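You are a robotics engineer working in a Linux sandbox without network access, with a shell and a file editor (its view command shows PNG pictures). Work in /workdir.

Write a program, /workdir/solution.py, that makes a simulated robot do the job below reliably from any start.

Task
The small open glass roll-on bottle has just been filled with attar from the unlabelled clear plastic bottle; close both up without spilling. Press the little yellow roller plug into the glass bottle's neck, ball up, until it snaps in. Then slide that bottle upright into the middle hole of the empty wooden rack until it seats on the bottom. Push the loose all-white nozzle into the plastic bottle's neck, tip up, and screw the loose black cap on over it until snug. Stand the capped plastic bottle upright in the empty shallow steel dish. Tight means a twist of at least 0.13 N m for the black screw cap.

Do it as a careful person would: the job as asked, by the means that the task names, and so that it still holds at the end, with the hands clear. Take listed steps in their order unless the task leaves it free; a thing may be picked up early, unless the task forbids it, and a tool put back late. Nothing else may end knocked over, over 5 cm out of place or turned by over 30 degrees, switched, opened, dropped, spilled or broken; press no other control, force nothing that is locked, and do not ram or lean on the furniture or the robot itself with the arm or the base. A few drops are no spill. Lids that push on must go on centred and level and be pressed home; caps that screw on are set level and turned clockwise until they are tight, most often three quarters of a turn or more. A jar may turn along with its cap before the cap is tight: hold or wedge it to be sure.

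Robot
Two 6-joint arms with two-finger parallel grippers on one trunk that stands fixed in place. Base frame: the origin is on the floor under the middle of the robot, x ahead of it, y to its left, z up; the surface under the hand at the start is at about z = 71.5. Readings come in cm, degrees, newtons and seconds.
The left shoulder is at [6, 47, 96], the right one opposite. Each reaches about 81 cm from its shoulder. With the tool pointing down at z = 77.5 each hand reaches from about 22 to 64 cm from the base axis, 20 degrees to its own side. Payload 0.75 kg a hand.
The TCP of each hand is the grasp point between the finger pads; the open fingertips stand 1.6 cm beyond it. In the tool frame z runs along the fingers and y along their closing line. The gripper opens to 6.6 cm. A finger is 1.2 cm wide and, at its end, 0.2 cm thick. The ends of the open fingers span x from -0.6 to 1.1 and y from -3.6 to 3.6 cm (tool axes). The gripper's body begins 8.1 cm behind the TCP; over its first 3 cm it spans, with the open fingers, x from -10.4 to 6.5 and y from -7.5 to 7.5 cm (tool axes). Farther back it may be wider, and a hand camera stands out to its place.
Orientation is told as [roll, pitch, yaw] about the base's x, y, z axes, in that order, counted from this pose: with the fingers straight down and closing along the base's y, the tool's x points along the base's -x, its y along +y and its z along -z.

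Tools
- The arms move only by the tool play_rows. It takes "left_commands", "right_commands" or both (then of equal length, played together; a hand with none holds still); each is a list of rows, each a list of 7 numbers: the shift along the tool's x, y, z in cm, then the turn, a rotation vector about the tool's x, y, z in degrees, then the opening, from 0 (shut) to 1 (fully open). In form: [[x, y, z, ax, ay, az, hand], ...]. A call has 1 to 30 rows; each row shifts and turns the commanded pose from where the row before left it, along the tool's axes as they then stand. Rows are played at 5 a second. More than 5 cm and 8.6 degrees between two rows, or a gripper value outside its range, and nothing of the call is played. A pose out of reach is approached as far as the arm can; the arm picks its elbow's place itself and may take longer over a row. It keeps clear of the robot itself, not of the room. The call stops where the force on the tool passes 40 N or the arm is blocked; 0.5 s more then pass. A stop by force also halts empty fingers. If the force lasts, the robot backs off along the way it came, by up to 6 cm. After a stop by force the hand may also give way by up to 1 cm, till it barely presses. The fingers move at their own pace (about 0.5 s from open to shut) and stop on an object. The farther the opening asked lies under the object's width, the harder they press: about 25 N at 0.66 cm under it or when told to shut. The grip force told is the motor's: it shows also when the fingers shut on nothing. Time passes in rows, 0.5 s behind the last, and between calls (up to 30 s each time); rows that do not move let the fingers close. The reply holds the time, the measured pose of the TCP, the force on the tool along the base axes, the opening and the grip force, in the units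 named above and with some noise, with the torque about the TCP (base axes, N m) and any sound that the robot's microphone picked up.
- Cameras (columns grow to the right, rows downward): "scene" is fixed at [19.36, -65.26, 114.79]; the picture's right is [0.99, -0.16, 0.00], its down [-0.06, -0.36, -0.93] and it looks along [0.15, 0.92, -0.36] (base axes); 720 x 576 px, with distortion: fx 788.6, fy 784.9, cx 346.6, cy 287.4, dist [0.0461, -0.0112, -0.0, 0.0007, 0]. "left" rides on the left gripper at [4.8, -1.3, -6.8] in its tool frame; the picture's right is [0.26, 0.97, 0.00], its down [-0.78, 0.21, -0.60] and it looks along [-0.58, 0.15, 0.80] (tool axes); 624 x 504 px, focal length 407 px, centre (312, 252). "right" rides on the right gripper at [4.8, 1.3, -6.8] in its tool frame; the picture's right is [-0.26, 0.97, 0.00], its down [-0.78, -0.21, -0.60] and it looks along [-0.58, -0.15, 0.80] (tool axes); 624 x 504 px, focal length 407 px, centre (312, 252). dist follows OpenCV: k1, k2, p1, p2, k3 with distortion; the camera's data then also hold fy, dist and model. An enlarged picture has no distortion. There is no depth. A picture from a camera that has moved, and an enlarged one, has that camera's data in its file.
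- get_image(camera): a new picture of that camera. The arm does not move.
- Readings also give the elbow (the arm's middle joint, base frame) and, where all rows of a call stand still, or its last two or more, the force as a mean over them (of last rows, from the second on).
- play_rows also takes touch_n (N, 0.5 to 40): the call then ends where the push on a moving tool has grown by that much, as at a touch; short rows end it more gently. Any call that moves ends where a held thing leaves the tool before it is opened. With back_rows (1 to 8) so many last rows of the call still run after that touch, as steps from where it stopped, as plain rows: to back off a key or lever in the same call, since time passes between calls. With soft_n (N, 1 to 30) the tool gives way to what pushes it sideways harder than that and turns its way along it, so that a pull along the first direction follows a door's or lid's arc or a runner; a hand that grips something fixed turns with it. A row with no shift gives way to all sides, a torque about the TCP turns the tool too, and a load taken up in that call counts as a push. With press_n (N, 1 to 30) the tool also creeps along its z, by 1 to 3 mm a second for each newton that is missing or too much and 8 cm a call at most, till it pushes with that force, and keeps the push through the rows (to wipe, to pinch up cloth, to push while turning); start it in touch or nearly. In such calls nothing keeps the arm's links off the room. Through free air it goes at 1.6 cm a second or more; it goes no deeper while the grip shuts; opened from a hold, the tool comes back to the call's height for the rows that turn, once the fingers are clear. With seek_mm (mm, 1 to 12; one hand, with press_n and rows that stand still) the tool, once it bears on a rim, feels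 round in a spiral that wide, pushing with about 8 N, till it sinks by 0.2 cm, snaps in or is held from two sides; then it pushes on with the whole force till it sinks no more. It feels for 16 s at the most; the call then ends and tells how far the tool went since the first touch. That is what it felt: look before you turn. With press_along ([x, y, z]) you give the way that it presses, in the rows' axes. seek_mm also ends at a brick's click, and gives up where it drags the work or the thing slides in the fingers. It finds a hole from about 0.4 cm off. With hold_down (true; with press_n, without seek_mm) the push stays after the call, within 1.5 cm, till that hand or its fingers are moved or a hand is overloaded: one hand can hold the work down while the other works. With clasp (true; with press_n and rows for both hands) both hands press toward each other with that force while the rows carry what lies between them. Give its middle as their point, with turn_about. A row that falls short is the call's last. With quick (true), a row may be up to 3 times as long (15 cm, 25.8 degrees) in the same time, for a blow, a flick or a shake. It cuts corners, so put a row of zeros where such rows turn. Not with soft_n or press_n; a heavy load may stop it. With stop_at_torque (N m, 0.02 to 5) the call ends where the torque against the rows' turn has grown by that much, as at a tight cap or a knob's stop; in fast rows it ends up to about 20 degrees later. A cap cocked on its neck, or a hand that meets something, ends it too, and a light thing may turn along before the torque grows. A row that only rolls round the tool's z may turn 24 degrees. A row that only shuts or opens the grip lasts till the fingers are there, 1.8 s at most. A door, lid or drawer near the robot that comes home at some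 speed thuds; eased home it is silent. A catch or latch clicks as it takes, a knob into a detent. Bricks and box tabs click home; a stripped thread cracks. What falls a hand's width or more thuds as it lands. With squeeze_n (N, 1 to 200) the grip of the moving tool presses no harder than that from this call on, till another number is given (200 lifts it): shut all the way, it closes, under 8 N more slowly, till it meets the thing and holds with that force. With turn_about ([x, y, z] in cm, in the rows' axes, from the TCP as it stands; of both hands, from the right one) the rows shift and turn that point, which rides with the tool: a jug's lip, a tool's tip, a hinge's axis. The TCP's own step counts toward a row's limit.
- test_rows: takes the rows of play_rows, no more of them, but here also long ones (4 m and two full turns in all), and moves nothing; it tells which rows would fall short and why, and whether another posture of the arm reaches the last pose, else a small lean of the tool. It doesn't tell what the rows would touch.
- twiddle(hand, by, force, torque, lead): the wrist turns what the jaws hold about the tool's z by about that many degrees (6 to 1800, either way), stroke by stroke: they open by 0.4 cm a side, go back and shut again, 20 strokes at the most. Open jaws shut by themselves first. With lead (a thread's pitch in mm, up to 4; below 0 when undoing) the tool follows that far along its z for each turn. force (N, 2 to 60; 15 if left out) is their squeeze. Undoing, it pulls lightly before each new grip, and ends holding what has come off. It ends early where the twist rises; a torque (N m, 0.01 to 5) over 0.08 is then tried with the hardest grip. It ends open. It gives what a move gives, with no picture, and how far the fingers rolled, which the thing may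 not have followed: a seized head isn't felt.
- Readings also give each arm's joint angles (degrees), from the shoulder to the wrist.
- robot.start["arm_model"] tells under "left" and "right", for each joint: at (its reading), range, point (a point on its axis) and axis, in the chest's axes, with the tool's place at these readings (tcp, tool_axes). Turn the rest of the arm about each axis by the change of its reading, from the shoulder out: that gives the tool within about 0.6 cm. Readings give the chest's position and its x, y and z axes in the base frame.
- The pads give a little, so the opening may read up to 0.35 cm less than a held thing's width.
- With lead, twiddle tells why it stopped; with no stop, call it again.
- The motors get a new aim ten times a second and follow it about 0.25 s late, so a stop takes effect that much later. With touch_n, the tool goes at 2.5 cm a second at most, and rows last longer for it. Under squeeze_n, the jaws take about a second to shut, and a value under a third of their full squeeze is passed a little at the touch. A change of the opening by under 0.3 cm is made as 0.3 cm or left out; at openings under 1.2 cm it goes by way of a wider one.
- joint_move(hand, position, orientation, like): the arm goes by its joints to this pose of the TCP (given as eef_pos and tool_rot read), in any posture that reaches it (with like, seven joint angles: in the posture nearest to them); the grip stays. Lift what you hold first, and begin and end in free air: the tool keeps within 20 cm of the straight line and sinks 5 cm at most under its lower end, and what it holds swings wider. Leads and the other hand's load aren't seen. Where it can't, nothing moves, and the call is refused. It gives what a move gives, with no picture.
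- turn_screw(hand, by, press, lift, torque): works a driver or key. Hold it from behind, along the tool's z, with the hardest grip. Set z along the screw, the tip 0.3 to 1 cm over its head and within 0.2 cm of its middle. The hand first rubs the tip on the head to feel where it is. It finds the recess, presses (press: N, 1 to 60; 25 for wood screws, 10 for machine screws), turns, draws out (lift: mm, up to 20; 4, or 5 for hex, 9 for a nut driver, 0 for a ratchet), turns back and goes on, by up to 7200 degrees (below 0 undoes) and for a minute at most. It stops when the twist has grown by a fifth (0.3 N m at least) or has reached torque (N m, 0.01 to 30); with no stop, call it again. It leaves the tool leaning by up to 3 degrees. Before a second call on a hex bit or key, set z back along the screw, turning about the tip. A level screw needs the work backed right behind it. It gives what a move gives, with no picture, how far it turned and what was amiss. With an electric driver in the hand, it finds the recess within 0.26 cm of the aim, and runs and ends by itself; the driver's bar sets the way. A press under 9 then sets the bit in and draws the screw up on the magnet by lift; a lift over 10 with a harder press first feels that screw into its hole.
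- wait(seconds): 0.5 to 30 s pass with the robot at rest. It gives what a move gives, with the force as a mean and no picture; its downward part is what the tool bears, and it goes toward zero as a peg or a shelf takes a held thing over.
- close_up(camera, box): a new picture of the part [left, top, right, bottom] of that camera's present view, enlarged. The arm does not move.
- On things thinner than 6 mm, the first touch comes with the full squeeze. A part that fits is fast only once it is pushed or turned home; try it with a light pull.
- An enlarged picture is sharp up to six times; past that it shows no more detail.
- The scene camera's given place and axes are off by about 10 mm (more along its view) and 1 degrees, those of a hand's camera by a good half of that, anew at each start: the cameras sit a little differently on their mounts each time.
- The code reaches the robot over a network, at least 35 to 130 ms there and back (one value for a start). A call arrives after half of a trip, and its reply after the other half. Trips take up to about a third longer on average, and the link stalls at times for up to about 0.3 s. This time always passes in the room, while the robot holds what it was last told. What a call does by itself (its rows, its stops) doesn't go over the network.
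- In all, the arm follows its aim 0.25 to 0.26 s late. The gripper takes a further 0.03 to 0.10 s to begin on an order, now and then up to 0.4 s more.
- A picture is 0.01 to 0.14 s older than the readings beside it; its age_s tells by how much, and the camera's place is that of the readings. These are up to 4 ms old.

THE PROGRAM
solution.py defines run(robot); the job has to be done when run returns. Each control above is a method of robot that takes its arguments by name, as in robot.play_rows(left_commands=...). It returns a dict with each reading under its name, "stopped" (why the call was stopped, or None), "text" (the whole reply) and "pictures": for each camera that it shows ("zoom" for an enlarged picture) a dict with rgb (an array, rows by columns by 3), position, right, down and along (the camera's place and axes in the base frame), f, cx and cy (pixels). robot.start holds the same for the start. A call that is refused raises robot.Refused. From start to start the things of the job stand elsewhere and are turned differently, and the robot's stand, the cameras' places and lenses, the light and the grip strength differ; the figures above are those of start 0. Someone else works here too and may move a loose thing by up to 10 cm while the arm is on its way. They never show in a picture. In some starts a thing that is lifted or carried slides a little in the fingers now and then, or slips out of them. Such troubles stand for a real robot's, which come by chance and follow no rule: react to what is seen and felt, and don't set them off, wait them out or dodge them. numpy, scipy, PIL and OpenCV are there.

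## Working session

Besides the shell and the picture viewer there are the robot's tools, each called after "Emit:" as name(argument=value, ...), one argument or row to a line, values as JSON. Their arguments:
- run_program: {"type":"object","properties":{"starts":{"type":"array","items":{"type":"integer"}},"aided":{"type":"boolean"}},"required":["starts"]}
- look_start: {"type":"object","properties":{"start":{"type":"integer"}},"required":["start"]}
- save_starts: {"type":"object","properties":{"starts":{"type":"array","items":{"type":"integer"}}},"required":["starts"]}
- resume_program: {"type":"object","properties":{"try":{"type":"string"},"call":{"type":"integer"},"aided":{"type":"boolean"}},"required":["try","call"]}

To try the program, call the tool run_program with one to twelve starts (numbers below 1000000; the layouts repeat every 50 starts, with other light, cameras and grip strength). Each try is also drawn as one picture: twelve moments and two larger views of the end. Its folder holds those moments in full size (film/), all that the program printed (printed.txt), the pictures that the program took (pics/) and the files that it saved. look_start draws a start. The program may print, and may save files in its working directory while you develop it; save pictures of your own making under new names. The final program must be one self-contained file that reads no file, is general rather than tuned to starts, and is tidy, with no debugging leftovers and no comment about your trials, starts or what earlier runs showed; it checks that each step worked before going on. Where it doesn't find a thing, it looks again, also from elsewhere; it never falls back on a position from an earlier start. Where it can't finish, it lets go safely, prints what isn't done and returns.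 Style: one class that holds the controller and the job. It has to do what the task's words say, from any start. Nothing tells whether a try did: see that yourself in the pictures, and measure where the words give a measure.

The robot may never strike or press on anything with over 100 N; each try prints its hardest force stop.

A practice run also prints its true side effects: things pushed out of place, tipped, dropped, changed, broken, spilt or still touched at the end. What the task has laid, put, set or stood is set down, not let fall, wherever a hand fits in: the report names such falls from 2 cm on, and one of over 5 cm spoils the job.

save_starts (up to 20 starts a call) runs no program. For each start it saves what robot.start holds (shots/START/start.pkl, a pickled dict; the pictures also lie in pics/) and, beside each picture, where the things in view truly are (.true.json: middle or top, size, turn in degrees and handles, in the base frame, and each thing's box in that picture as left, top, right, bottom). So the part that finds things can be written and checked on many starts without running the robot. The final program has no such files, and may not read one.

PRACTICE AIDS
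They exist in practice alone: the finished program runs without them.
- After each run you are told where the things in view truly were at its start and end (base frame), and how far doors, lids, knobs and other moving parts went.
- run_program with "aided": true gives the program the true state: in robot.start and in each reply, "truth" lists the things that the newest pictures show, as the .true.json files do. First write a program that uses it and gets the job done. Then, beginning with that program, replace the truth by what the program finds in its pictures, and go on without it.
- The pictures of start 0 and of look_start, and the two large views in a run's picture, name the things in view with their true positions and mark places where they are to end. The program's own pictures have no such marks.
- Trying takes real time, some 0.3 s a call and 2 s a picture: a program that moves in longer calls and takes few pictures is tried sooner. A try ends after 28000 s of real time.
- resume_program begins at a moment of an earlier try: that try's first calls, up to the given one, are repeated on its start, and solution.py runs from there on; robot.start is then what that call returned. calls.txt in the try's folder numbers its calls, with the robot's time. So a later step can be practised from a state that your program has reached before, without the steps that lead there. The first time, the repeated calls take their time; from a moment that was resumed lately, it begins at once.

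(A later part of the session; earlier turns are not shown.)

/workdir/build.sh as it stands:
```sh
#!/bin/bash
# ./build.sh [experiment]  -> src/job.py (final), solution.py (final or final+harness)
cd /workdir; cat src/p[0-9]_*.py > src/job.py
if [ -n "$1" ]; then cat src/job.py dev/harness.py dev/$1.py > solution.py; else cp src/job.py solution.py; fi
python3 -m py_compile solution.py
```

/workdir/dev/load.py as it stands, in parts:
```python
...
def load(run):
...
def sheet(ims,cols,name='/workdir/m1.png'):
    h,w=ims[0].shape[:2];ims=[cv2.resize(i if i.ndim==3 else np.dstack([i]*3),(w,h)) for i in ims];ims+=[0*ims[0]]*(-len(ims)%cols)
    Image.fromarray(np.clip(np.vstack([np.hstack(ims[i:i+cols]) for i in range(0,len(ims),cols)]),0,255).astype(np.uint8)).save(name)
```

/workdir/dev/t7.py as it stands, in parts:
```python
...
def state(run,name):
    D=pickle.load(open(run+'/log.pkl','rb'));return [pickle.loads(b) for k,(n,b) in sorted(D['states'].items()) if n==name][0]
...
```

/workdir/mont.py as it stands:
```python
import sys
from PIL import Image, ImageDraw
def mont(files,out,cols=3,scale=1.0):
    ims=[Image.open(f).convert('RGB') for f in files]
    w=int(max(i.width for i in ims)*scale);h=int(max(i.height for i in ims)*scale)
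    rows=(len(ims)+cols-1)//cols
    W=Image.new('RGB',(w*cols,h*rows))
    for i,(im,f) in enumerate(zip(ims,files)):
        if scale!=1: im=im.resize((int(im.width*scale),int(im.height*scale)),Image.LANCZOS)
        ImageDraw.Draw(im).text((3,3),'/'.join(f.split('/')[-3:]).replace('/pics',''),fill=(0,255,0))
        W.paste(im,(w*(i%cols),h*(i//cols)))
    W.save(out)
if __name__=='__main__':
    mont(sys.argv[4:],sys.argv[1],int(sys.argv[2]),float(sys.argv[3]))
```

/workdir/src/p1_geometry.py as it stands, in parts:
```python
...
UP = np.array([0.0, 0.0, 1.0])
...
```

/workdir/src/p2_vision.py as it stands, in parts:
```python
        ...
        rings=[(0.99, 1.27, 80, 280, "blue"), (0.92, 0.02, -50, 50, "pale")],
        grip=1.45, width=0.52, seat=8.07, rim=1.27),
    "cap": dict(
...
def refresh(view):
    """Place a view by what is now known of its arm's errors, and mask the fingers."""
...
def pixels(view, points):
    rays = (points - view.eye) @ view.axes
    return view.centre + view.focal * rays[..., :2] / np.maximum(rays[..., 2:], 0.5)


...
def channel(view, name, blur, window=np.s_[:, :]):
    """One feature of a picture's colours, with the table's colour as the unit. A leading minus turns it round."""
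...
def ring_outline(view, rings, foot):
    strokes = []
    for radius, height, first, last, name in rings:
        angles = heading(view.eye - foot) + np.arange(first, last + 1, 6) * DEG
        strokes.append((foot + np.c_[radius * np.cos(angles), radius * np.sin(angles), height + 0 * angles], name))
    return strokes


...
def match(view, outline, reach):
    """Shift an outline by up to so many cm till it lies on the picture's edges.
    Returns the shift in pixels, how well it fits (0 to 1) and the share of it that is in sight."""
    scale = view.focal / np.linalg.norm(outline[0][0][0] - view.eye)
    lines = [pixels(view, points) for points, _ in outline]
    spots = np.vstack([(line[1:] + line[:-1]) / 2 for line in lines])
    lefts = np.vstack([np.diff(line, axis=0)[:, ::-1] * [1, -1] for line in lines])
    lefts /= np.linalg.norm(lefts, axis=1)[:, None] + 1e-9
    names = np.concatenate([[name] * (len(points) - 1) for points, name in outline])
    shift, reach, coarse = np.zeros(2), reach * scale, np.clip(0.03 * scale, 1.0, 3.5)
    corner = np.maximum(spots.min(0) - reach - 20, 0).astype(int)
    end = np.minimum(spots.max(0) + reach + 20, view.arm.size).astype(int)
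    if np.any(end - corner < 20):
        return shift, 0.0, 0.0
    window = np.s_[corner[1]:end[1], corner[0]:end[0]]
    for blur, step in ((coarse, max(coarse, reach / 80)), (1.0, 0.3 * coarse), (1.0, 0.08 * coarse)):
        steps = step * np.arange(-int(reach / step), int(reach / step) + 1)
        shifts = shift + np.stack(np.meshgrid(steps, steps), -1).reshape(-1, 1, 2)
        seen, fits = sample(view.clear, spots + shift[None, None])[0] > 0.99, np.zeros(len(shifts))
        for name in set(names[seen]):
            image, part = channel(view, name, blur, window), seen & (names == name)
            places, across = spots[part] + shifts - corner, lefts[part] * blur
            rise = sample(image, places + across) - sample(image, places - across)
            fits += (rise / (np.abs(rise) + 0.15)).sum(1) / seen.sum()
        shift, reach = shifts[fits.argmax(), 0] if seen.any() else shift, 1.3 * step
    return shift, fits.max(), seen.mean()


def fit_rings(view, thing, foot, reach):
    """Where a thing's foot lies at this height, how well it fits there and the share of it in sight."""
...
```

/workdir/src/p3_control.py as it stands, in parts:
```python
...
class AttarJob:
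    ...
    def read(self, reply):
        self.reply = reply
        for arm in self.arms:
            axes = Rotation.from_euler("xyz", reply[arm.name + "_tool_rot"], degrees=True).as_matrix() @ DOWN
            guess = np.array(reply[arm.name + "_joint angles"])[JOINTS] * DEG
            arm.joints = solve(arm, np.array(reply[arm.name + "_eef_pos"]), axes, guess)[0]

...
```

```bash
cd /workdir && cat src/p5_handling.py src/p6_job.py dev/harness.py dev/x_a.py dev/load.py dev/t7.py
```

```text
    # ------------------------------------------------------------ planning

    def clearance(self, balls, ignore):
        """The least gap between balls (x, y, z, radius) and the robot's shelf or the things on the table."""
        solid = np.vstack([pillars(thing) for thing in self.things if thing.foot is not None and thing not in ignore]
                          + [[SHELF[0] - 1e3, 0, SHELF[1], 1e3]])
        aside = np.linalg.norm(balls[:, None, :2] - solid[:, :2], axis=-1) - solid[:, 3]
        above = balls[:, None, 2] - solid[:, 2]
        return (np.hypot(np.maximum(aside, 0), np.maximum(above, 0)) - balls[:, 3:]).min()

    def hand_room(self, point, axes, opening, ignore):
        """The room round a hand whose fingertips are at this point."""
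        finger = FINGER_BALLS + [0, opening / 2, 0, 0]
        balls = np.vstack([finger, finger * [1, -1, 1, 1], BODY_BALLS])
        balls[:, :3] = point + (balls[:, :3] - TIP) @ axes.T
        return self.clearance(balls, ignore)

    def stance(self, arm, point, opening, ignore, lean=0.0):
        """The tool's axes that reach a point with the most room to spare; None if none do."""
        best, most = None, -np.inf
        for turn in np.arange(-135, 136, 15) * DEG:
            axes = attitude(bearing(arm, point) + turn, lean)
            if np.linalg.norm(point + axes @ (WRIST - TIP) - arm.shoulder) < REACH:
                room = self.hand_room(point, axes, opening, ignore)
                if room > 0.3 and min(room, 2.0) - 0.3 * abs(turn) > most:
                    best, most = axes, min(room, 2.0) - 0.3 * abs(turn)
        return best

    def route(self, thing, goal, ignore=()):
        """The arm, and its axes at both ends, that can take a thing to a goal with the least lean."""
        for lean in np.array([0, 10, 20, 30, 40]) * DEG:
            for arm in sorted(self.arms, key=lambda arm: apart(arm.shoulder, goal)):
                ends = [self.stance(arm, foot + UP * thing.grip, opening_for(thing), [thing, *ignore], lean)
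                        for foot in (thing.foot, goal)]
                if all(axes is not None for axes in ends):
                    return arm, *ends
        return None

    def free_spot(self, thing, arms):
        """The nearest place with room round it that these arms reach upright."""
        for place in sorted(PLAN[::5, ::5].reshape(-1, 2), key=lambda place: apart(place, thing.foot)):
            if (place[0] > max(SHELF[0] + 11, self.rack.foot[0] - 26) and place[0] < self.rack.foot[0] - 4
                    and all(apart(place, arm.shoulder) < REACH - 2 for arm in arms)
                    and self.clearance(np.r_[over(place, 0), thing.profile[0][0]][None], [thing]) > 3.5):
                return over(place, 0)
        raise Trouble(f"there is no free place for the {thing.name}")

    # ------------------------------------------------------------ handling

    def approach(self, arm, point, axes, tip, across=0.06):
        """Come down the last bit to a pose, beginning squarely over it."""
        self.move(arm, point + UP * 0.9, axes, tip, pace=1.5)
        self.settle(arm, point + UP * 0.8, axes, tip, 0.1, 0.3, tries=4)
        self.move(arm, point + UP * 0.15, axes, tip, pace=0.5)
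        return self.settle(arm, point, axes, tip, across, 0.07)

    def pick(self, arm, thing, axes, tip=TIP):
        """Look at a thing from above and from near by, and grip it where it stands."""
        self.park(self.left if arm is self.right else self.right)
        self.travel(arm, over(thing.foot, max(CRUISE, height_of(thing) + 5)), axes, tip)
        self.grip(arm, opening_for(thing))
        thing.foot = self.measure(arm, thing, thing.foot, 1.2)
        self.move(arm, thing.foot + UP * (height_of(thing) + 1.2), axes, tip, pace=2)
        thing.foot = self.measure(arm, thing, thing.foot, 0.3)
        self.approach(arm, thing.foot + UP * thing.grip, axes, tip)
        thing.foot = self.measure(arm, thing, thing.foot, 0.2)
        self.take(arm, thing)

    def take(self, arm, thing):
        """Shut the jaws on a thing, and note where it lies in them."""
        self.grip(arm, 0.0)
        self.rest()
        tcp, axes = self.pose(arm, np.zeros(3))
        arm.load, arm.origin, arm.hold = thing, thing.foot, axes.T @ (thing.foot - tcp)
        arm.hold[1] = 0.0
        if abs(self.width(arm) - thing.width) > 0.25:
            self.release(arm)
            raise Trouble(f"the {thing.name} wasn't gripped properly")

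    def release(self, arm):
        """Stop pressing, open the jaws and rise."""
        thing, (foot, axes) = arm.load, self.pose(arm, arm.hold)
        self.play(arm, [arm.joints + arm.lag] * 2)
        self.grip(arm, opening_for(thing))
        arm.load = None
        self.move(arm, foot + UP * (height_of(thing) - thing.grip + 1.5), axes, arm.hold, pace=1)

    def check_load(self, arm):
        if abs(self.width(arm) - arm.load.width) > 0.3:
            thing, arm.load = arm.load, None
            raise Trouble(f"the {thing.name} slipped out of the fingers")

    def haul(self, arm, goal, axes, above):
        """Take the load to a height over a goal, no higher than the way there needs."""
        thing, (start, first) = arm.load, self.pose(arm, arm.hold)
        for height in (above, 4.0, CRUISE - 1.5):
            way = np.linspace(over(start, height), over(goal, height), 12)
            if height >= above and self.clearance(np.c_[way, [thing.profile[0][0]] * 12], [thing]) > 0.7 and all(
                    self.hand_room(foot + UP * thing.grip, turn, thing.width, [thing]) > 1
                    for foot in way for turn in (first, axes)):
                break
        self.travel(arm, over(goal, above), axes, arm.hold, 1.5, height)
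        self.check_load(arm)

    def set_down(self, arm, foot, axes):
        thing = arm.load
        self.move(arm, foot + UP * 0.25, axes, arm.hold, pace=0.5)
        self.play(arm, [self.aim(arm, foot - UP * 0.15, axes, arm.hold)] * 2)
        thing.foot = np.r_[self.pose(arm, arm.hold)[0][:2], foot[2]]
        self.release(arm)

    def bring(self, thing, arms):
        """Stand a thing where these arms can work on it upright, unless they already can."""
        if all(self.stance(arm, thing.foot + UP * thing.grip, opening_for(thing), [thing]) is not None for arm in arms):
            return
        goal = self.free_spot(thing, arms)
        route = self.route(thing, goal)
        if route is None:
            raise Trouble(f"the {thing.name} is out of reach")
        arm, first, last = route
        self.pick(arm, thing, first)
        self.haul(arm, goal, last, 1.0)
        self.set_down(arm, goal, last)

    def enter(self, arm, bottle, axes, depth):
        """Bring the load over a bottle's mouth and twist it to and fro till it has sunk in by this depth."""
        level = height_of(bottle)
        self.haul(arm, bottle.foot - 2.2 * axes[:, 0], axes, level + 2.5)
        bottle.foot = self.measure(arm, bottle, bottle.foot, 1.2)
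        for _ in range(4):
            self.move(arm, over(bottle.foot, level + 1.0) - (1.0 + arm.load.profile[0][0]) * axes[:, 0], axes, arm.hold, 1)
            bottle.foot = self.measure(arm, bottle, bottle.foot, 0.4)
            self.check_load(arm)
            mouth, bias = over(bottle.foot, bottle.rim), np.zeros(3)
            self.move(arm, over(mouth, level + 0.9), axes, arm.hold, pace=1)
            self.move(arm, mouth + UP * 0.5, axes, arm.hold, pace=0.5)
            self.settle(arm, mouth + UP * 0.3, axes, arm.hold, 0.05, 0.13)
            for _ in range(6):
                goal = np.r_[mouth[:2], max(self.pose(arm, arm.hold)[0][2] - 0.5, mouth[2] - depth - 0.3)] + bias
                self.play(arm, [self.aim(arm, goal, rotation(UP * turn) @ axes, arm.hold) for turn in TWIST])
                self.check_load(arm)
                miss = self.pose(arm, arm.hold)[0] - mouth
                if miss[2] < -depth:
                    return
                bias[:2] -= 0.5 * miss[:2]
            self.move(arm, over(self.pose(arm, arm.hold)[0], level + 1.0), axes, arm.hold, pace=0.6)
        raise Trouble(f"the {arm.load.name} doesn't go into place on the {bottle.name}")

    def press_in(self, arm, part, bottle):
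        """Take a push-fit part, set it into a bottle's neck and press harder and harder till it snaps in."""
        first = self.stance(arm, part.foot + UP * part.grip, opening_for(part), [part])
        axes = self.stance(arm, bottle.foot + UP * (part.seat + part.grip), opening_for(part), [part, bottle])
        if first is None or axes is None:
            raise Trouble(f"there is no room for the hand at the {part.name} or the {bottle.name}")
        self.pick(arm, part, first)
        self.enter(arm, bottle, axes, 0.3)
        for force in (4, 8, 11, 14, 17, 20):
            foot = np.r_[bottle.foot[:2], self.pose(arm, arm.hold)[0][2] - 0.2]
            command = self.aim(arm, foot, axes, arm.hold, force)
            self.play(arm, [(arm.command + command) / 2, command, command])
            if "snap" in self.reply["text"]:
                break
        else:
            self.release(arm)
            raise Trouble(f"the {part.name} didn't snap in")
        self.release(arm)
        self.things.remove(part)
        crown(bottle, part)

    # ------------------------------------------------------------ the job

    def nearest_arm(self, thing):
        return min(self.arms, key=lambda arm: apart(arm.shoulder, thing.foot))

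    def plug_glass(self):
        arm = self.nearest_arm(self.plug)
        self.bring(self.plug, [arm])
        self.bring(self.glass, [arm])
        self.press_in(arm, self.plug, self.glass)

    def rack_glass(self):
        rack, glass = self.rack, self.glass
        route = self.route(glass, rack.foot + UP * rack.floor, [rack])
        if route is None:
            raise Trouble("the rack is out of reach")
        arm, first, axes = route
        self.pick(arm, glass, first)
        self.haul(arm, rack.foot - 2.0 * attitude(yaw_of(axes))[:, 0], axes, height_of(rack) + 1.5)
        self.measure_rack(arm)
        mouth = holes(rack)[2]
        self.move(arm, mouth + UP * 1.2, axes, arm.hold, pace=1)
        self.approach(arm, mouth + UP * 0.2, axes, arm.hold)
        for depth in (0.4, 1.0, 1.6):
            self.settle(arm, mouth - UP * depth, axes, arm.hold, 0.1, 0.2, tries=4)
        self.set_down(arm, rack.foot + UP * rack.floor, axes)
        self.things.remove(glass)

    def fit_nozzle(self):
        arm = self.nearest_arm(self.nozzle)
        self.bring(self.nozzle, [arm])
        self.bring(self.plastic, self.arms)
        self.press_in(arm, self.nozzle, self.plastic)

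    def screw_cap(self):
        """Set the cap on and run it down with one hand, pressing so that the table holds the bottle."""
        arm, cap, bottle = self.nearest_arm(self.cap), self.cap, self.plastic
        self.bring(cap, [arm])
        self.bring(bottle, self.arms)
        self.pick(arm, cap, self.stance(arm, cap.foot + UP * cap.grip, opening_for(cap), [cap]), spindle(arm))
        self.enter(arm, bottle, attitude(bearing(arm, bottle.foot) + 135 * DEG), 0.6)
        for stroke, force in enumerate((3, 4, 7)):
            if stroke:
                self.regrip(arm, 280 * DEG)
            middle = self.pose(arm, arm.hold)[0] if stroke else bottle.foot
            for _ in range(4):
                foot, axes = self.pose(arm, arm.hold)
                aim = self.aim(arm, np.r_[middle[:2], foot[2] - 0.25], attitude(yaw_of(axes)), arm.hold, force)
                self.roll(arm, -70 * DEG, aim)
        bottle.foot = over(self.pose(arm, arm.hold)[0], 0)
        self.release(arm)
        self.things.remove(cap)
        crown(bottle, cap)

    def regrip(self, arm, angle):
        """Let go of the cap, turn the wrist back and take the cap again."""
        thing, foot = arm.load, self.pose(arm, arm.hold)[0]
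        self.play(arm, [arm.joints + arm.lag] * 2)
        self.grip(arm, opening_for(thing))
        arm.load = None
        self.roll(arm, angle)
        thing.foot = self.measure(arm, thing, foot, 0.6)
        self.settle(arm, thing.foot + UP * thing.grip, attitude(yaw_of(self.pose(arm)[1])), spindle(arm), 0.08, 0.2)
        self.take(arm, thing)

    def tighten_cap(self):
        """Hold the bottle's body from the side with the left hand while the right one turns the cap tight."""
        arm, helper, bottle = self.right, self.left, self.plastic
        self.bring(bottle, self.arms)
        toward = bearing(helper, bottle.foot)
        self.pick(arm, bottle, attitude(toward + 70 * DEG), spindle(arm))
        axes, body, back = attitude(toward, 78 * DEG), over(bottle.foot, 5.7), attitude(toward)[:, 0]
        self.grip(helper, FULL_OPENING)
        self.anchor(helper, posture(helper, body + 9 * back + 9 * UP, axes, PADS)[0])
        self.move(helper, body + 7 * back + UP, axes, PADS, pace=1.5)
        self.move(helper, body, axes, PADS, pace=1)
        self.settle(helper, body, axes, PADS, 0.15, 0.2)
        self.grip(helper, 0.0, squeeze=12)
        self.rest(1)
        for _ in range(6):
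            foot, turn = self.pose(arm, arm.hold)
            aim = self.aim(arm, foot - UP * 0.1, turn, arm.hold, 3)
            if not self.roll(arm, -57 * DEG, aim, 2 * DEG, stop_at_torque=0.2):
                break
            self.regrip(arm, 57 * DEG)
        self.release(arm)
        self.grip(helper, FULL_OPENING)
        self.move(helper, body + 7 * back + UP, axes, PADS, pace=1)
        self.move(helper, body + 9 * back + 9 * UP, axes, PADS, pace=2)
        self.anchor(helper, posture(helper, over([28, 42], 24), attitude(0), TIP)[0])

    def dish_plastic(self):
        dish, bottle = self.dish, self.plastic
        route = self.route(bottle, dish.foot + UP * dish.floor, [dish])
        if route is None:
            raise Trouble("the dish is out of reach")
        arm, first, axes = route
        self.pick(arm, bottle, first)
        self.haul(arm, dish.foot, axes, height_of(dish) + 2)
        dish.foot = self.measure(arm, dish, dish.foot, 1.0)
        self.move(arm, dish.foot + UP * (dish.floor + 1.5), axes, arm.hold, pace=1)
        self.set_down(arm, dish.foot + UP * dish.floor, axes)

# ======== development harness (not part of the final file)
import pickle, traceback, time as _time
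from PIL import Image
np.set_printoptions(precision=2, suppress=True, linewidth=200)
NM={'plug':'roller plug','glass':'roll-on bottle','rack':'bottle rack','nozzle':'white nozzle','plastic':'plain plastic bottle','cap':'black screw cap','dish':'steel drip dish'}
class Recorder:
    def __init__(s, robot):
        s._r=robot; s.Refused=robot.Refused; s.start=robot.start; s.log=[]; s.T={t['name']:t for t in robot.start.get('truth',[])}; s.out=open('o.txt','w'); s.t=0; s.states={}
    def __getattr__(s, name):
        def call(**kw):
            try: r=getattr(s._r,name)(**kw)
            except s.Refused as e:
                s.log.append((name,kw,None)); s.p('REFUSED',name,e); raise
            for t in r.get('truth',[]): s.T[t['name']]=t
            s.t=r.get('time',s.t)
            s.log.append((name,kw,{**r,'pictures':{c:{k:v for k,v in p.items() if k!='rgb'} for c,p in r['pictures'].items()}}))
            L=[l for l in r['text'].split('\n') if l and not l.startswith(('stops so','left_','right_','time','chest','truth','left joints','right joints'))]
            if 'time' in r and (L or r['stopped']): s.p('   TEXT',r['stopped'],' / '.join(L)[:160] if not r['stopped'] else '')
            return r
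        return call
    def p(s,*a): print('#%d t%.0f'%(len(s.log),s.t),*a,file=s.out,flush=True)
    def c(s,n): return np.array(s.T[NM[n.split()[0]]]['centre'])
    def tr(s,n):
        t=s.T.get(NM[n.split()[0]]);return '' if t is None else '%s%s/%d'%(n[:4],t['centre'],t['tilt'])
    def save(s): pickle.dump(dict(start=s.start,log=s.log,states=s.states),open('log.pkl','wb'))
def instrument(R,job):
    """log what the job does"""
    G=globals();fit0=G['fit_rings'];cal0=G['calibrate'];S={'in':0}
    def fit(view,thing,foot,reach):
        f,q,sh=fit0(view,thing,foot,reach)
        if S['in']:
            R.p('   measure',thing.name,f,'moved',f-foot,'fit %.2f share %.2f'%(q,sh),R.tr(thing.name));im=(view.rgb*(.7+.3*view.clear[...,None])).astype(np.uint8)
            for pts,_ in ring_outline(view,thing.rings,f):
                for u in pixels(view,pts): cv2.circle(im,tuple((np.clip(u,-999,999)*16).astype(int)),30,(255,0,0),-1,cv2.LINE_AA,4)
            cv2.putText(im,'%d %s %.2f'%(len(R.log),thing.name[:7],q),(5,30),0,1,(0,255,0),2);Image.fromarray(im).save('v%03d.jpg'%len(R.log))
        return f,q,sh
    def cal(arms,views,things):
        m=cal0(arms,views,things);R.p('calibrate %.2f'%m,[sum(len(v.sightings) for v in views if v.arm is a) for a in arms],*[a.errors[24:] for a in arms],'max sigma',[round(float(np.abs(a.errors/ERRORS).max()),1) for a in arms]);return m
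    G['fit_rings']=fit;G['calibrate']=cal
    def show(a):
        if isinstance(a,SimpleNamespace): return a.name
        if isinstance(a,np.ndarray) and a.shape==(3,3): return 'yaw%.0f/lean%.0f'%(yaw_of(a)/DEG,np.arccos(-a[2,2])/DEG)
        if isinstance(a,(list,tuple)): return '['+' '.join(show(x) for x in a)+']'
        return '%.2f'%a if isinstance(a,float) else str(a)
    def state(arm):
        tip=TIP if arm.load is None else arm.hold;p,A=job.pose(arm,tip)
        return '%s %s w%.2f F%s'%(p,'' if arm.load is None else 'hold%s %s'%(arm.hold,R.tr(arm.load.name)),job.width(arm),job.reply[arm.name+'_wrist_force'])+' Mz%.2f'%job.reply[arm.name+'_moment'][2]
    def wrapm(name,before,after):
        f=getattr(job,name,None)
        if f is None: return
        def g(*a,**k):
            if before:
                R.p(name,*[show(x) for x in a])
                if not a: R.states[len(R.log)]=(name,pickle.dumps({k:v for k,v in vars(job).items() if k not in('robot','reply') and not callable(v)}))
            S['in']+=name.startswith(('measure','check_hold'))
            try: r=f(*a,**k)
            finally: S['in']-=name.startswith(('measure','check_hold'))
            if after and (name!='play' or S.get('play')): R.p('  /'+name,'' if r is None else show(r),state(a[0]))
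            return r
        setattr(job,name,g)
    for n in BEFORE+AFTER+['measure']: wrapm(n,n in BEFORE,n in AFTER)
    play0=job.play
    def play(arm,commands,**k):
        import sys;r=play0(arm,commands,**k)
        if sys._getframe(1).f_code.co_name not in('move','nudge','grip'): R.p('    play',sys._getframe(1).f_code.co_name,state(arm))
        return r
    job.play=play
    st0=job.take_stock
    def stock(views,things):
        r=st0(views,things);R.p('stock',*['%s %s'%(t.name[:4],None if t.foot is None else (t.foot[:2]-R.c(t.name)[:2] if R.tr(t.name) else t.foot[:2])) for t in things]);return r
    job.take_stock=stock
BEFORE=['survey','plug_glass','rack_glass','fit_nozzle','screw_cap','tighten_cap','dish_plastic','pick','enter','haul','set_down','let_go','steady']
AFTER=['settle','take','pick_','release','haul_','measure_rack']
def restore(R,job,run,call):
    D=pickle.load(open('/workdir/runs/%s/log.pkl'%run,'rb'));vars(job).update(pickle.loads(D['states'][call][1]));R.log=D['log'][:call];R.states={k:v for k,v in D['states'].items() if k<call}
    for n,kw,r in R.log:
        for t in (r or {}).get('truth',[]): R.T[t['name']]=t

def resumed(robot,run,step):
    R=Recorder(robot);job=AttarJob.__new__(AttarJob);job.robot=R;job.reply=robot.start
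    D=pickle.load(open('/workdir/runs/%s/log.pkl'%run,'rb'));call=[k for k,(n,b) in sorted(D['states'].items()) if n==step][0];R.start=D['start'];restore(R,job,run,call);instrument(R,job);return R,job
def mark(R,job,name): R.states[len(R.log)]=(name,pickle.dumps({k:v for k,v in vars(job).items() if k not in('robot','reply') and not callable(v)}))
def short_tb(): return ' < '.join('%s:%d'%(f.name,f.lineno) for f in traceback.extract_tb(__import__('sys').exc_info()[2])[::-1] if f.name!='g')
def run(robot):
    R=Recorder(robot);job=AttarJob(R);instrument(R,job)
    try:
        job.survey();job.plug_glass();job.rack_glass();job.fit_nozzle();job.screw_cap();job.tighten_cap();job.dish_plastic();mark(R,job,'end')
    except Exception as e: R.p('FAIL',repr(e),short_tb());print(e)
    finally: R.save()
import sys,pickle,glob,os,time; sys.path.insert(0,'/workdir/src')
import job as J
from job import *
from PIL import Image
np.set_printoptions(precision=2,suppress=True,linewidth=200)
NM={'plug':'roller plug','glass':'roll-on bottle','rack':'bottle rack','nozzle':'white nozzle','plastic':'plain plastic bottle','cap':'black screw cap','dish':'steel drip dish'}
def pics(run):
    return sorted((f for f in glob.glob(run+'/pics/*.png') if not os.path.basename(f).startswith('000')),key=lambda f:int(os.path.basename(f).split('_')[0]))
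class Replay:
    """answers calls from a recorded log, in order; only pictures are taken at face value"""
    class Refused(Exception): pass
    def __init__(s,run):
        D=pickle.load(open(run+'/log.pkl','rb'));s.start=D['start'];s.log=D['log'];F=iter(pics(run));s.T={t['name']:t for t in s.start.get('truth',[])};s.T0=dict(s.T)
        for n,kw,r in s.log:
            for c,p in (r or {}).get('pictures',{}).items(): p['file']=next(F)
            for t in (r or {}).get('truth',[]): s.T0.setdefault(t['name'],t)
    def c(s,n): return np.array(s.T0[NM[n]]['centre'])
def load(run):
    R=Replay(run);job=AttarJob(R);V=[]
    for i,(n,kw,r) in enumerate(R.log):
        if r is None: continue
        for t in r.get('truth',[]): R.T[t['name']]=t
        if 'time' in r: last=r
        if n in('get_image','close_up') and kw['camera']!='scene':
            job.read(last);arm=getattr(job,kw['camera']);p=dict(list(r['pictures'].values())[0]);p['rgb']=np.array(Image.open(p['file']))
            axes=camera_axes(p)@arm.sight.T;arm.joints=solve(arm,p['position']-axes@arm.eye,axes,arm.joints)[0]
            v=make_view(arm,p,job.width(arm));v.file=p['file'];v.kind=n;v.T=dict(R.T);v.call=i+1;V.append(v)
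    return R,job,V
RUNS=sorted(glob.glob('/workdir/runs/028_*'))
def sheet(ims,cols,name='/workdir/m1.png'):
    h,w=ims[0].shape[:2];ims=[cv2.resize(i if i.ndim==3 else np.dstack([i]*3),(w,h)) for i in ims];ims+=[0*ims[0]]*(-len(ims)%cols)
    Image.fromarray(np.clip(np.vstack([np.hstack(ims[i:i+cols]) for i in range(0,len(ims),cols)]),0,255).astype(np.uint8)).save(name)
from load import *
def state(run,name):
    D=pickle.load(open(run+'/log.pkl','rb'));return [pickle.loads(b) for k,(n,b) in sorted(D['states'].items()) if n==name][0]
if __name__=='__main__':
    run='/workdir/runs/029_start2'
    R,job,V=load(run)
    for a in job.arms:
        L=[v for v in V if v.arm is a and v.kind=='get_image'][:9]
        b=SimpleNamespace(**vars(L[0]));b.rgb=np.percentile([v.rgb for v in L],70,axis=0);b.clear=np.ones_like(b.clear)
        for s in(-1,1): print(a.name,s,match(b,finger_outline(b,s),1.3))
    S=state(run,'rack_glass');job.left.errors=S['left'].errors;print(job.left.errors/ERRORS);v=refresh(V[-1]);rack=S['rack'];print(rack.foot,rack.yaw)
    for m in holes(rack): print(pixels(v,m),match(v,hole_outline(rack,m,rack.yaw),.7))
    R,job,V=load(run);V=V[:18];job.rack.foot=over([48,11],0);job.rack.yaw=np.pi/2
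    for v in V:
        h=find_holes(v,job.rack);print(v.arm.name,None if h is None else (h[2],heading(h[4]-h[0])/DEG))
```

```bash
cd /workdir && tail -3 runs/030_start0/o.txt runs/030_start33/o.txt; grep -n "TEXT" runs/030_start*/o.txt; python3 mont.py m1.png 3 0.7 $(ls runs/030_start2/v*.jpg | tail -1) $(ls runs/030_start0/v*.jpg | tail -1) $(ls runs/030_start33/v*.jpg | tail -1)
```

```text
runs/030_start0/o.txt:23:#113 t144    TEXT None heard: snap
runs/030_start0/o.txt:75:#231 t259    TEXT None heard: snap
runs/030_start2/o.txt:22:#116 t152    TEXT None heard: snap
runs/030_start2/o.txt:64:#194 t248    TEXT None heard: snap
runs/030_start33/o.txt:38:#154 t200    TEXT None heard: snap
runs/030_start33/o.txt:68:#215 t258    TEXT stopped in row 1 (left hand): the force on the tool passed its limit at 40 N (the readings are from after the stop); the commanded pose is now the measured one 
runs/030_start33/o.txt:77:#232 t279    TEXT None heard: snap
```

View /workdir/m1.png

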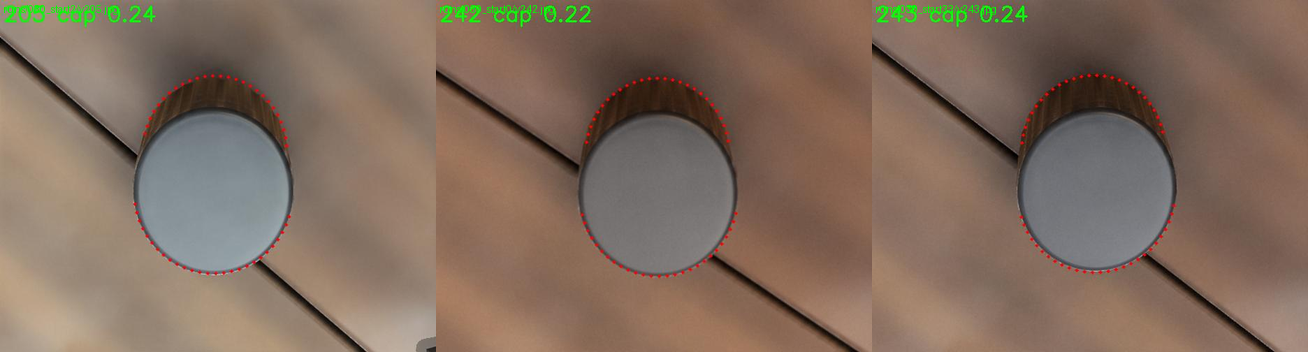

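```bash
cd /workdir/dev && cat > t9.py <<'E'
from t7 import *
for run in ['030_start2','030_start0','030_start33']:
    run='/workdir/runs/'+run
    R,job,V=load(run);S=state(run,'screw_cap')
    for a in job.arms: a.errors=S[a.name].errors
    cap=S['cap'];print(run,cap.foot)
    for rings in ([(1.27, 2.57, 100, 260, "black"), (1.28, 0.02, -80, 80, "black")],[(1.28, 2.55, 100, 260, "-green"), (1.28, 0.02, -80, 80, "-green")],[(1.28, 2.55, 100, 260, "-green"), (1.28, 0.02, -80, 80, "-blue")],[(1.28, 2.55, 100, 260, "-red"), (1.28, 0.02, -80, 80, "-red")]):
        cap.rings=rings;out=[]
        for v in V[:18]+V[-1:]:
            try: f,q,sh=fit_rings(refresh(v),cap,cap.foot,.5)
            except KeyError: break
            if sh>.9: out.append((*(f-cap.foot)[:2],q))
        if out: out=np.array(out);print(rings[0][4],rings[1][4],'rms',np.sqrt((out[:,:2]**2).mean()),'fits',out[:,2],'last',out[-1])
E
python3 t9.py; grep -n -B8 -A12 "40 N" ../runs/030_start33/o.txt
```

```text
/workdir/runs/030_start2 [ 32.43 -11.38  71.5 ]
black black rms 0.018449847874334967 fits [0.54 0.58 0.52 0.53 0.49 0.59 0.71 0.68 0.7  0.24] last [ 0.01 -0.01  0.24]
-green -green rms 0.04081547454474534 fits [0.31 0.46 0.43 0.2  0.29 0.34 0.69 0.59 0.67 0.44] last [ 0.01 -0.01  0.44]
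-green -blue rms 0.04147237256256989 fits [0.33 0.47 0.44 0.22 0.31 0.35 0.69 0.6  0.68 0.49] last [ 0.02 -0.01  0.49]
/workdir/runs/030_start0 [ 38.48 -11.09  71.5 ]
black black rms 0.017726497793516687 fits [0.54 0.55 0.46 0.57 0.53 0.59 0.71 0.67 0.22] last [-0.02  0.04  0.22]
-green -green rms 0.04684579599948473 fits [0.35 0.34 0.34 0.24 0.33 0.31 0.69 0.56 0.44] last [-0.01  0.01  0.44]
-green -blue rms 0.04789692711813065 fits [0.37 0.35 0.36 0.26 0.35 0.32 0.69 0.57 0.5 ] last [-0.01  0.01  0.5 ]
/workdir/runs/030_start33 [ 33.14 -10.62  71.5 ]
black black rms 0.02932725275103578 fits [0.56 0.57 0.45 0.61 0.56 0.64 0.67 0.66 0.65 0.67 0.24] last [-0.01  0.    0.24]
-green -green rms 0.040695158464349304 fits [0.42 0.37 0.35 0.28 0.34 0.46 0.64 0.63 0.53 0.63 0.49] last [-0.04 -0.02  0.49]
-green -blue rms 0.04535417119893808 fits [0.44 0.38 0.36 0.29 0.36 0.47 0.64 0.63 0.53 0.63 0.55] last [-0.04 -0.02  0.55]
60-#199 t244   /release  [47.77 11.68 81.32]  w3.72 F[-0.2, 0.4, -8.0] Mz0.03
61-#199 t244 fit_nozzle
62-#199 t244 pick left nozzle yaw-50/lean0
63-#205 t250    measure nozzle [32.56 15.35 71.5 ] moved [-0.01 -0.07  0.  ] fit 0.62 share 1.00 nozz[33.0, 15.0, 72.6]/0
64-#208 t253    measure nozzle [32.52 15.25 71.5 ] moved [-0.04 -0.09  0.  ] fit 0.62 share 1.00 nozz[33.0, 15.0, 72.6]/0
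65-#209 t254   /settle True [32.58 15.25 73.81]  w2.52 F[-3.8, 5.1, 5.4] Mz0.07
66-#212 t256   /settle True [32.46 15.24 72.9 ]  w2.52 F[1.9, -0.8, 5.6] Mz0.07
67-#214 t258    measure nozzle [32.55 15.24 71.5 ] moved [ 0.04 -0.01  0.  ] fit 0.57 share 1.00 nozz[33.0, 15.0, 72.6]/0
68:#215 t258    TEXT stopped in row 1 (left hand): the force on the tool passed its limit at 40 N (the readings are from after the stop); the commanded pose is now the measured one 
69-#216 t260   /take  [32.5  15.19 71.5 ] hold[0.15 0.   3.11] nozz[32.9, 15.0, 72.6]/0 w0.54 F[0.5, -0.8, 0.3] Mz0.06
70-#216 t260 enter left plastic bottle yaw-66/lean0 0.30
71-#216 t260 haul left [26.3   1.57 71.5 ] yaw-66/lean0 11.65
72-#220 t266    measure plastic bottle [25.28  3.59 71.5 ] moved [-0.13  0.01  0.  ] fit 0.88 share 0.67 plas[25.6, 3.4, 76.1]/0
73-#223 t268    measure plastic bottle [25.29  3.59 71.5 ] moved [ 0.02 -0.    0.  ] fit 0.83 share 1.00 plas[25.6, 3.4, 76.1]/0
74-#229 t274   /settle True [25.3   3.6  80.91] hold[0.15 0.   3.11] nozz[25.6, 3.5, 81.9]/0 w0.54 F[-3.6, 7.8, -0.5] Mz0.06
75-#230 t277     play enter [25.37  3.51 80.34] hold[0.15 0.   3.11] nozz[25.7, 3.4, 81.3]/2 w0.54 F[1.7, -3.8, 4.2] Mz-0.04
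76-#231 t278     play press_in [25.29  3.71 79.84] hold[0.15 0.   3.11] nozz[25.6, 3.6, 80.8]/3 w0.54 F[0.0, 0.7, 8.2] Mz0.02
77-#232 t279    TEXT None heard: snap
78-#232 t279     play press_in [25.29  3.72 79.7 ] hold[0.15 0.   3.11] nozz[25.6, 3.6, 80.7]/0 w0.54 F[-2.4, 7.2, 17.2] Mz0.04
79-#233 t280     play release [25.3   3.76 79.74] hold[0.15 0.   3.11] nozz[25.6, 3.6, 80.7]/0 w0.54 F[-3.7, 6.1, -2.8] Mz-0.03
80-#235 t282   /release  [25.27  3.88 83.4 ]  w2.52 F[0.7, 0.8, -8.3] Mz-0.07
```

```bash
cd /workdir && python3 - <<'E'
import re
p='src/p2_vision.py';s=open(p).read()
s=s.replace("""    window = np.s_[corner[1]:end[1], corner[0]:end[0]]
""","""    window, best = np.s_[corner[1]:end[1], corner[0]:end[0]], 0.0
""")
s=s.replace("""        shift, reach = shifts[fits.argmax(), 0] if seen.any() else shift, 1.3 * step
    return shift, fits.max(), seen.mean()""","""        shift, reach, best = shifts[fits.argmax(), 0] if seen.any() else shift, 1.3 * step, max(best, fits.max())
    return shift, best, seen.mean()""")
s=s.replace("grip=1.45, width=0.52","grip=1.55, width=0.52")
open(p,'w').write(s)
E
./build.sh x_a; cd dev; python3 t9.py; cat ../runs/030_start2/calls.txt | sed -n 190,206p; python3 -c "
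import pickle
D=pickle.load(open('/workdir/runs/030_start2/log.pkl','rb'));print([(k,n) for k,(n,b) in D['states'].items()],len(D['log']))"
```

```text
/workdir/runs/030_start2 [ 32.43 -11.38  71.5 ]
black black rms 0.018449847874334967 fits [0.54 0.58 0.52 0.53 0.49 0.59 0.71 0.68 0.7  0.24] last [ 0.01 -0.01  0.24]
-green -green rms 0.04081547454474534 fits [0.31 0.46 0.43 0.2  0.29 0.34 0.69 0.59 0.67 0.44] last [ 0.01 -0.01  0.44]
-green -blue rms 0.04147237256256989 fits [0.33 0.47 0.44 0.22 0.31 0.35 0.69 0.6  0.68 0.49] last [ 0.02 -0.01  0.49]
/workdir/runs/030_start0 [ 38.48 -11.09  71.5 ]
black black rms 0.017726497793516687 fits [0.54 0.55 0.46 0.57 0.53 0.59 0.71 0.67 0.24] last [-0.02  0.04  0.24]
-green -green rms 0.04684579599948473 fits [0.35 0.34 0.34 0.24 0.33 0.31 0.69 0.56 0.44] last [-0.01  0.01  0.44]
-green -blue rms 0.04789692711813065 fits [0.37 0.35 0.36 0.26 0.35 0.32 0.69 0.57 0.5 ] last [-0.01  0.01  0.5 ]
/workdir/runs/030_start33 [ 33.14 -10.62  71.5 ]
black black rms 0.02932725275103578 fits [0.56 0.57 0.45 0.61 0.56 0.64 0.67 0.66 0.65 0.67 0.26] last [-0.01  0.    0.26]
-green -green rms 0.040695158464349304 fits [0.42 0.37 0.35 0.28 0.34 0.46 0.64 0.63 0.53 0.63 0.49] last [-0.04 -0.02  0.49]
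-green -blue rms 0.04535417119893808 fits [0.44 0.38 0.36 0.29 0.36 0.47 0.64 0.63 0.53 0.63 0.55] last [-0.04 -0.02  0.55]
190 242.8 s play_rows
191 244.1 s play_rows
192 245.3 s play_rows
193 246.6 s play_rows
194 247.8 s play_rows
195 249.0 s play_rows
196 250.9 s play_rows
197 252.0 s play_rows
198 252.8 s play_rows
199 256.5 s play_rows
200 257.4 s joint_move
201 260.2 s play_rows
202 261.1 s joint_move
203 262.2 s play_rows
204 263.3 s wait
205 263.5 s close_up
[(0, 'survey'), (78, 'plug_glass'), (119, 'rack_glass'), (157, 'fit_nozzle'), (197, 'screw_cap')] 205
```

```bash
cd /workdir/dev && cat > t9.py <<'E'
from t7 import *
ims=[]
for run in ['030_start2','030_start0']:
    run='/workdir/runs/'+run
    R,job,V=load(run);S=state(run,'screw_cap')
    for a in job.arms: a.errors=S[a.name].errors
    cap=S['cap'];v=refresh(V[-1]);print(v.wood,v.focal/np.linalg.norm(v.eye-cap.foot))
    c=pixels(v,cap.foot+UP*1.3).astype(int);w=np.s_[max(0,c[1]-160):c[1]+160,c[0]-160:c[0]+160]
    ims+=[v.rgb[w]]+[128+100*(channel(v,n,1.0,w)+o) for n,o in(('black',1),('pale',0),('-green',1))]
    f=fit_rings(v,cap,cap.foot,.5)[0]
    for r in cap.rings: print(r,match(v,ring_outline(v,[r],f),.1))
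sheet(ims,4)
E
python3 t9.py
```

```text
[147. 124. 106.] 73.61169862243226
(1.27, 2.57, 100, 260, 'black') (array([-0.74,  0.99]), np.float64(0.7110815048217773), np.float64(1.0))
(1.28, 0.02, -80, 80, 'black') (array([ 9.46, -5.13]), np.float64(0.10807851644662711), np.float64(1.0))
[135. 101.  83.] 73.59194817367441
(1.27, 2.57, 100, 260, 'black') (array([-1.73,  0.54]), np.float64(0.7127048785869892), np.float64(1.0))
(1.28, 0.02, -80, 80, 'black') (array([ 6.81, -7.96]), np.float64(0.10467874086820163), np.float64(1.0))
```

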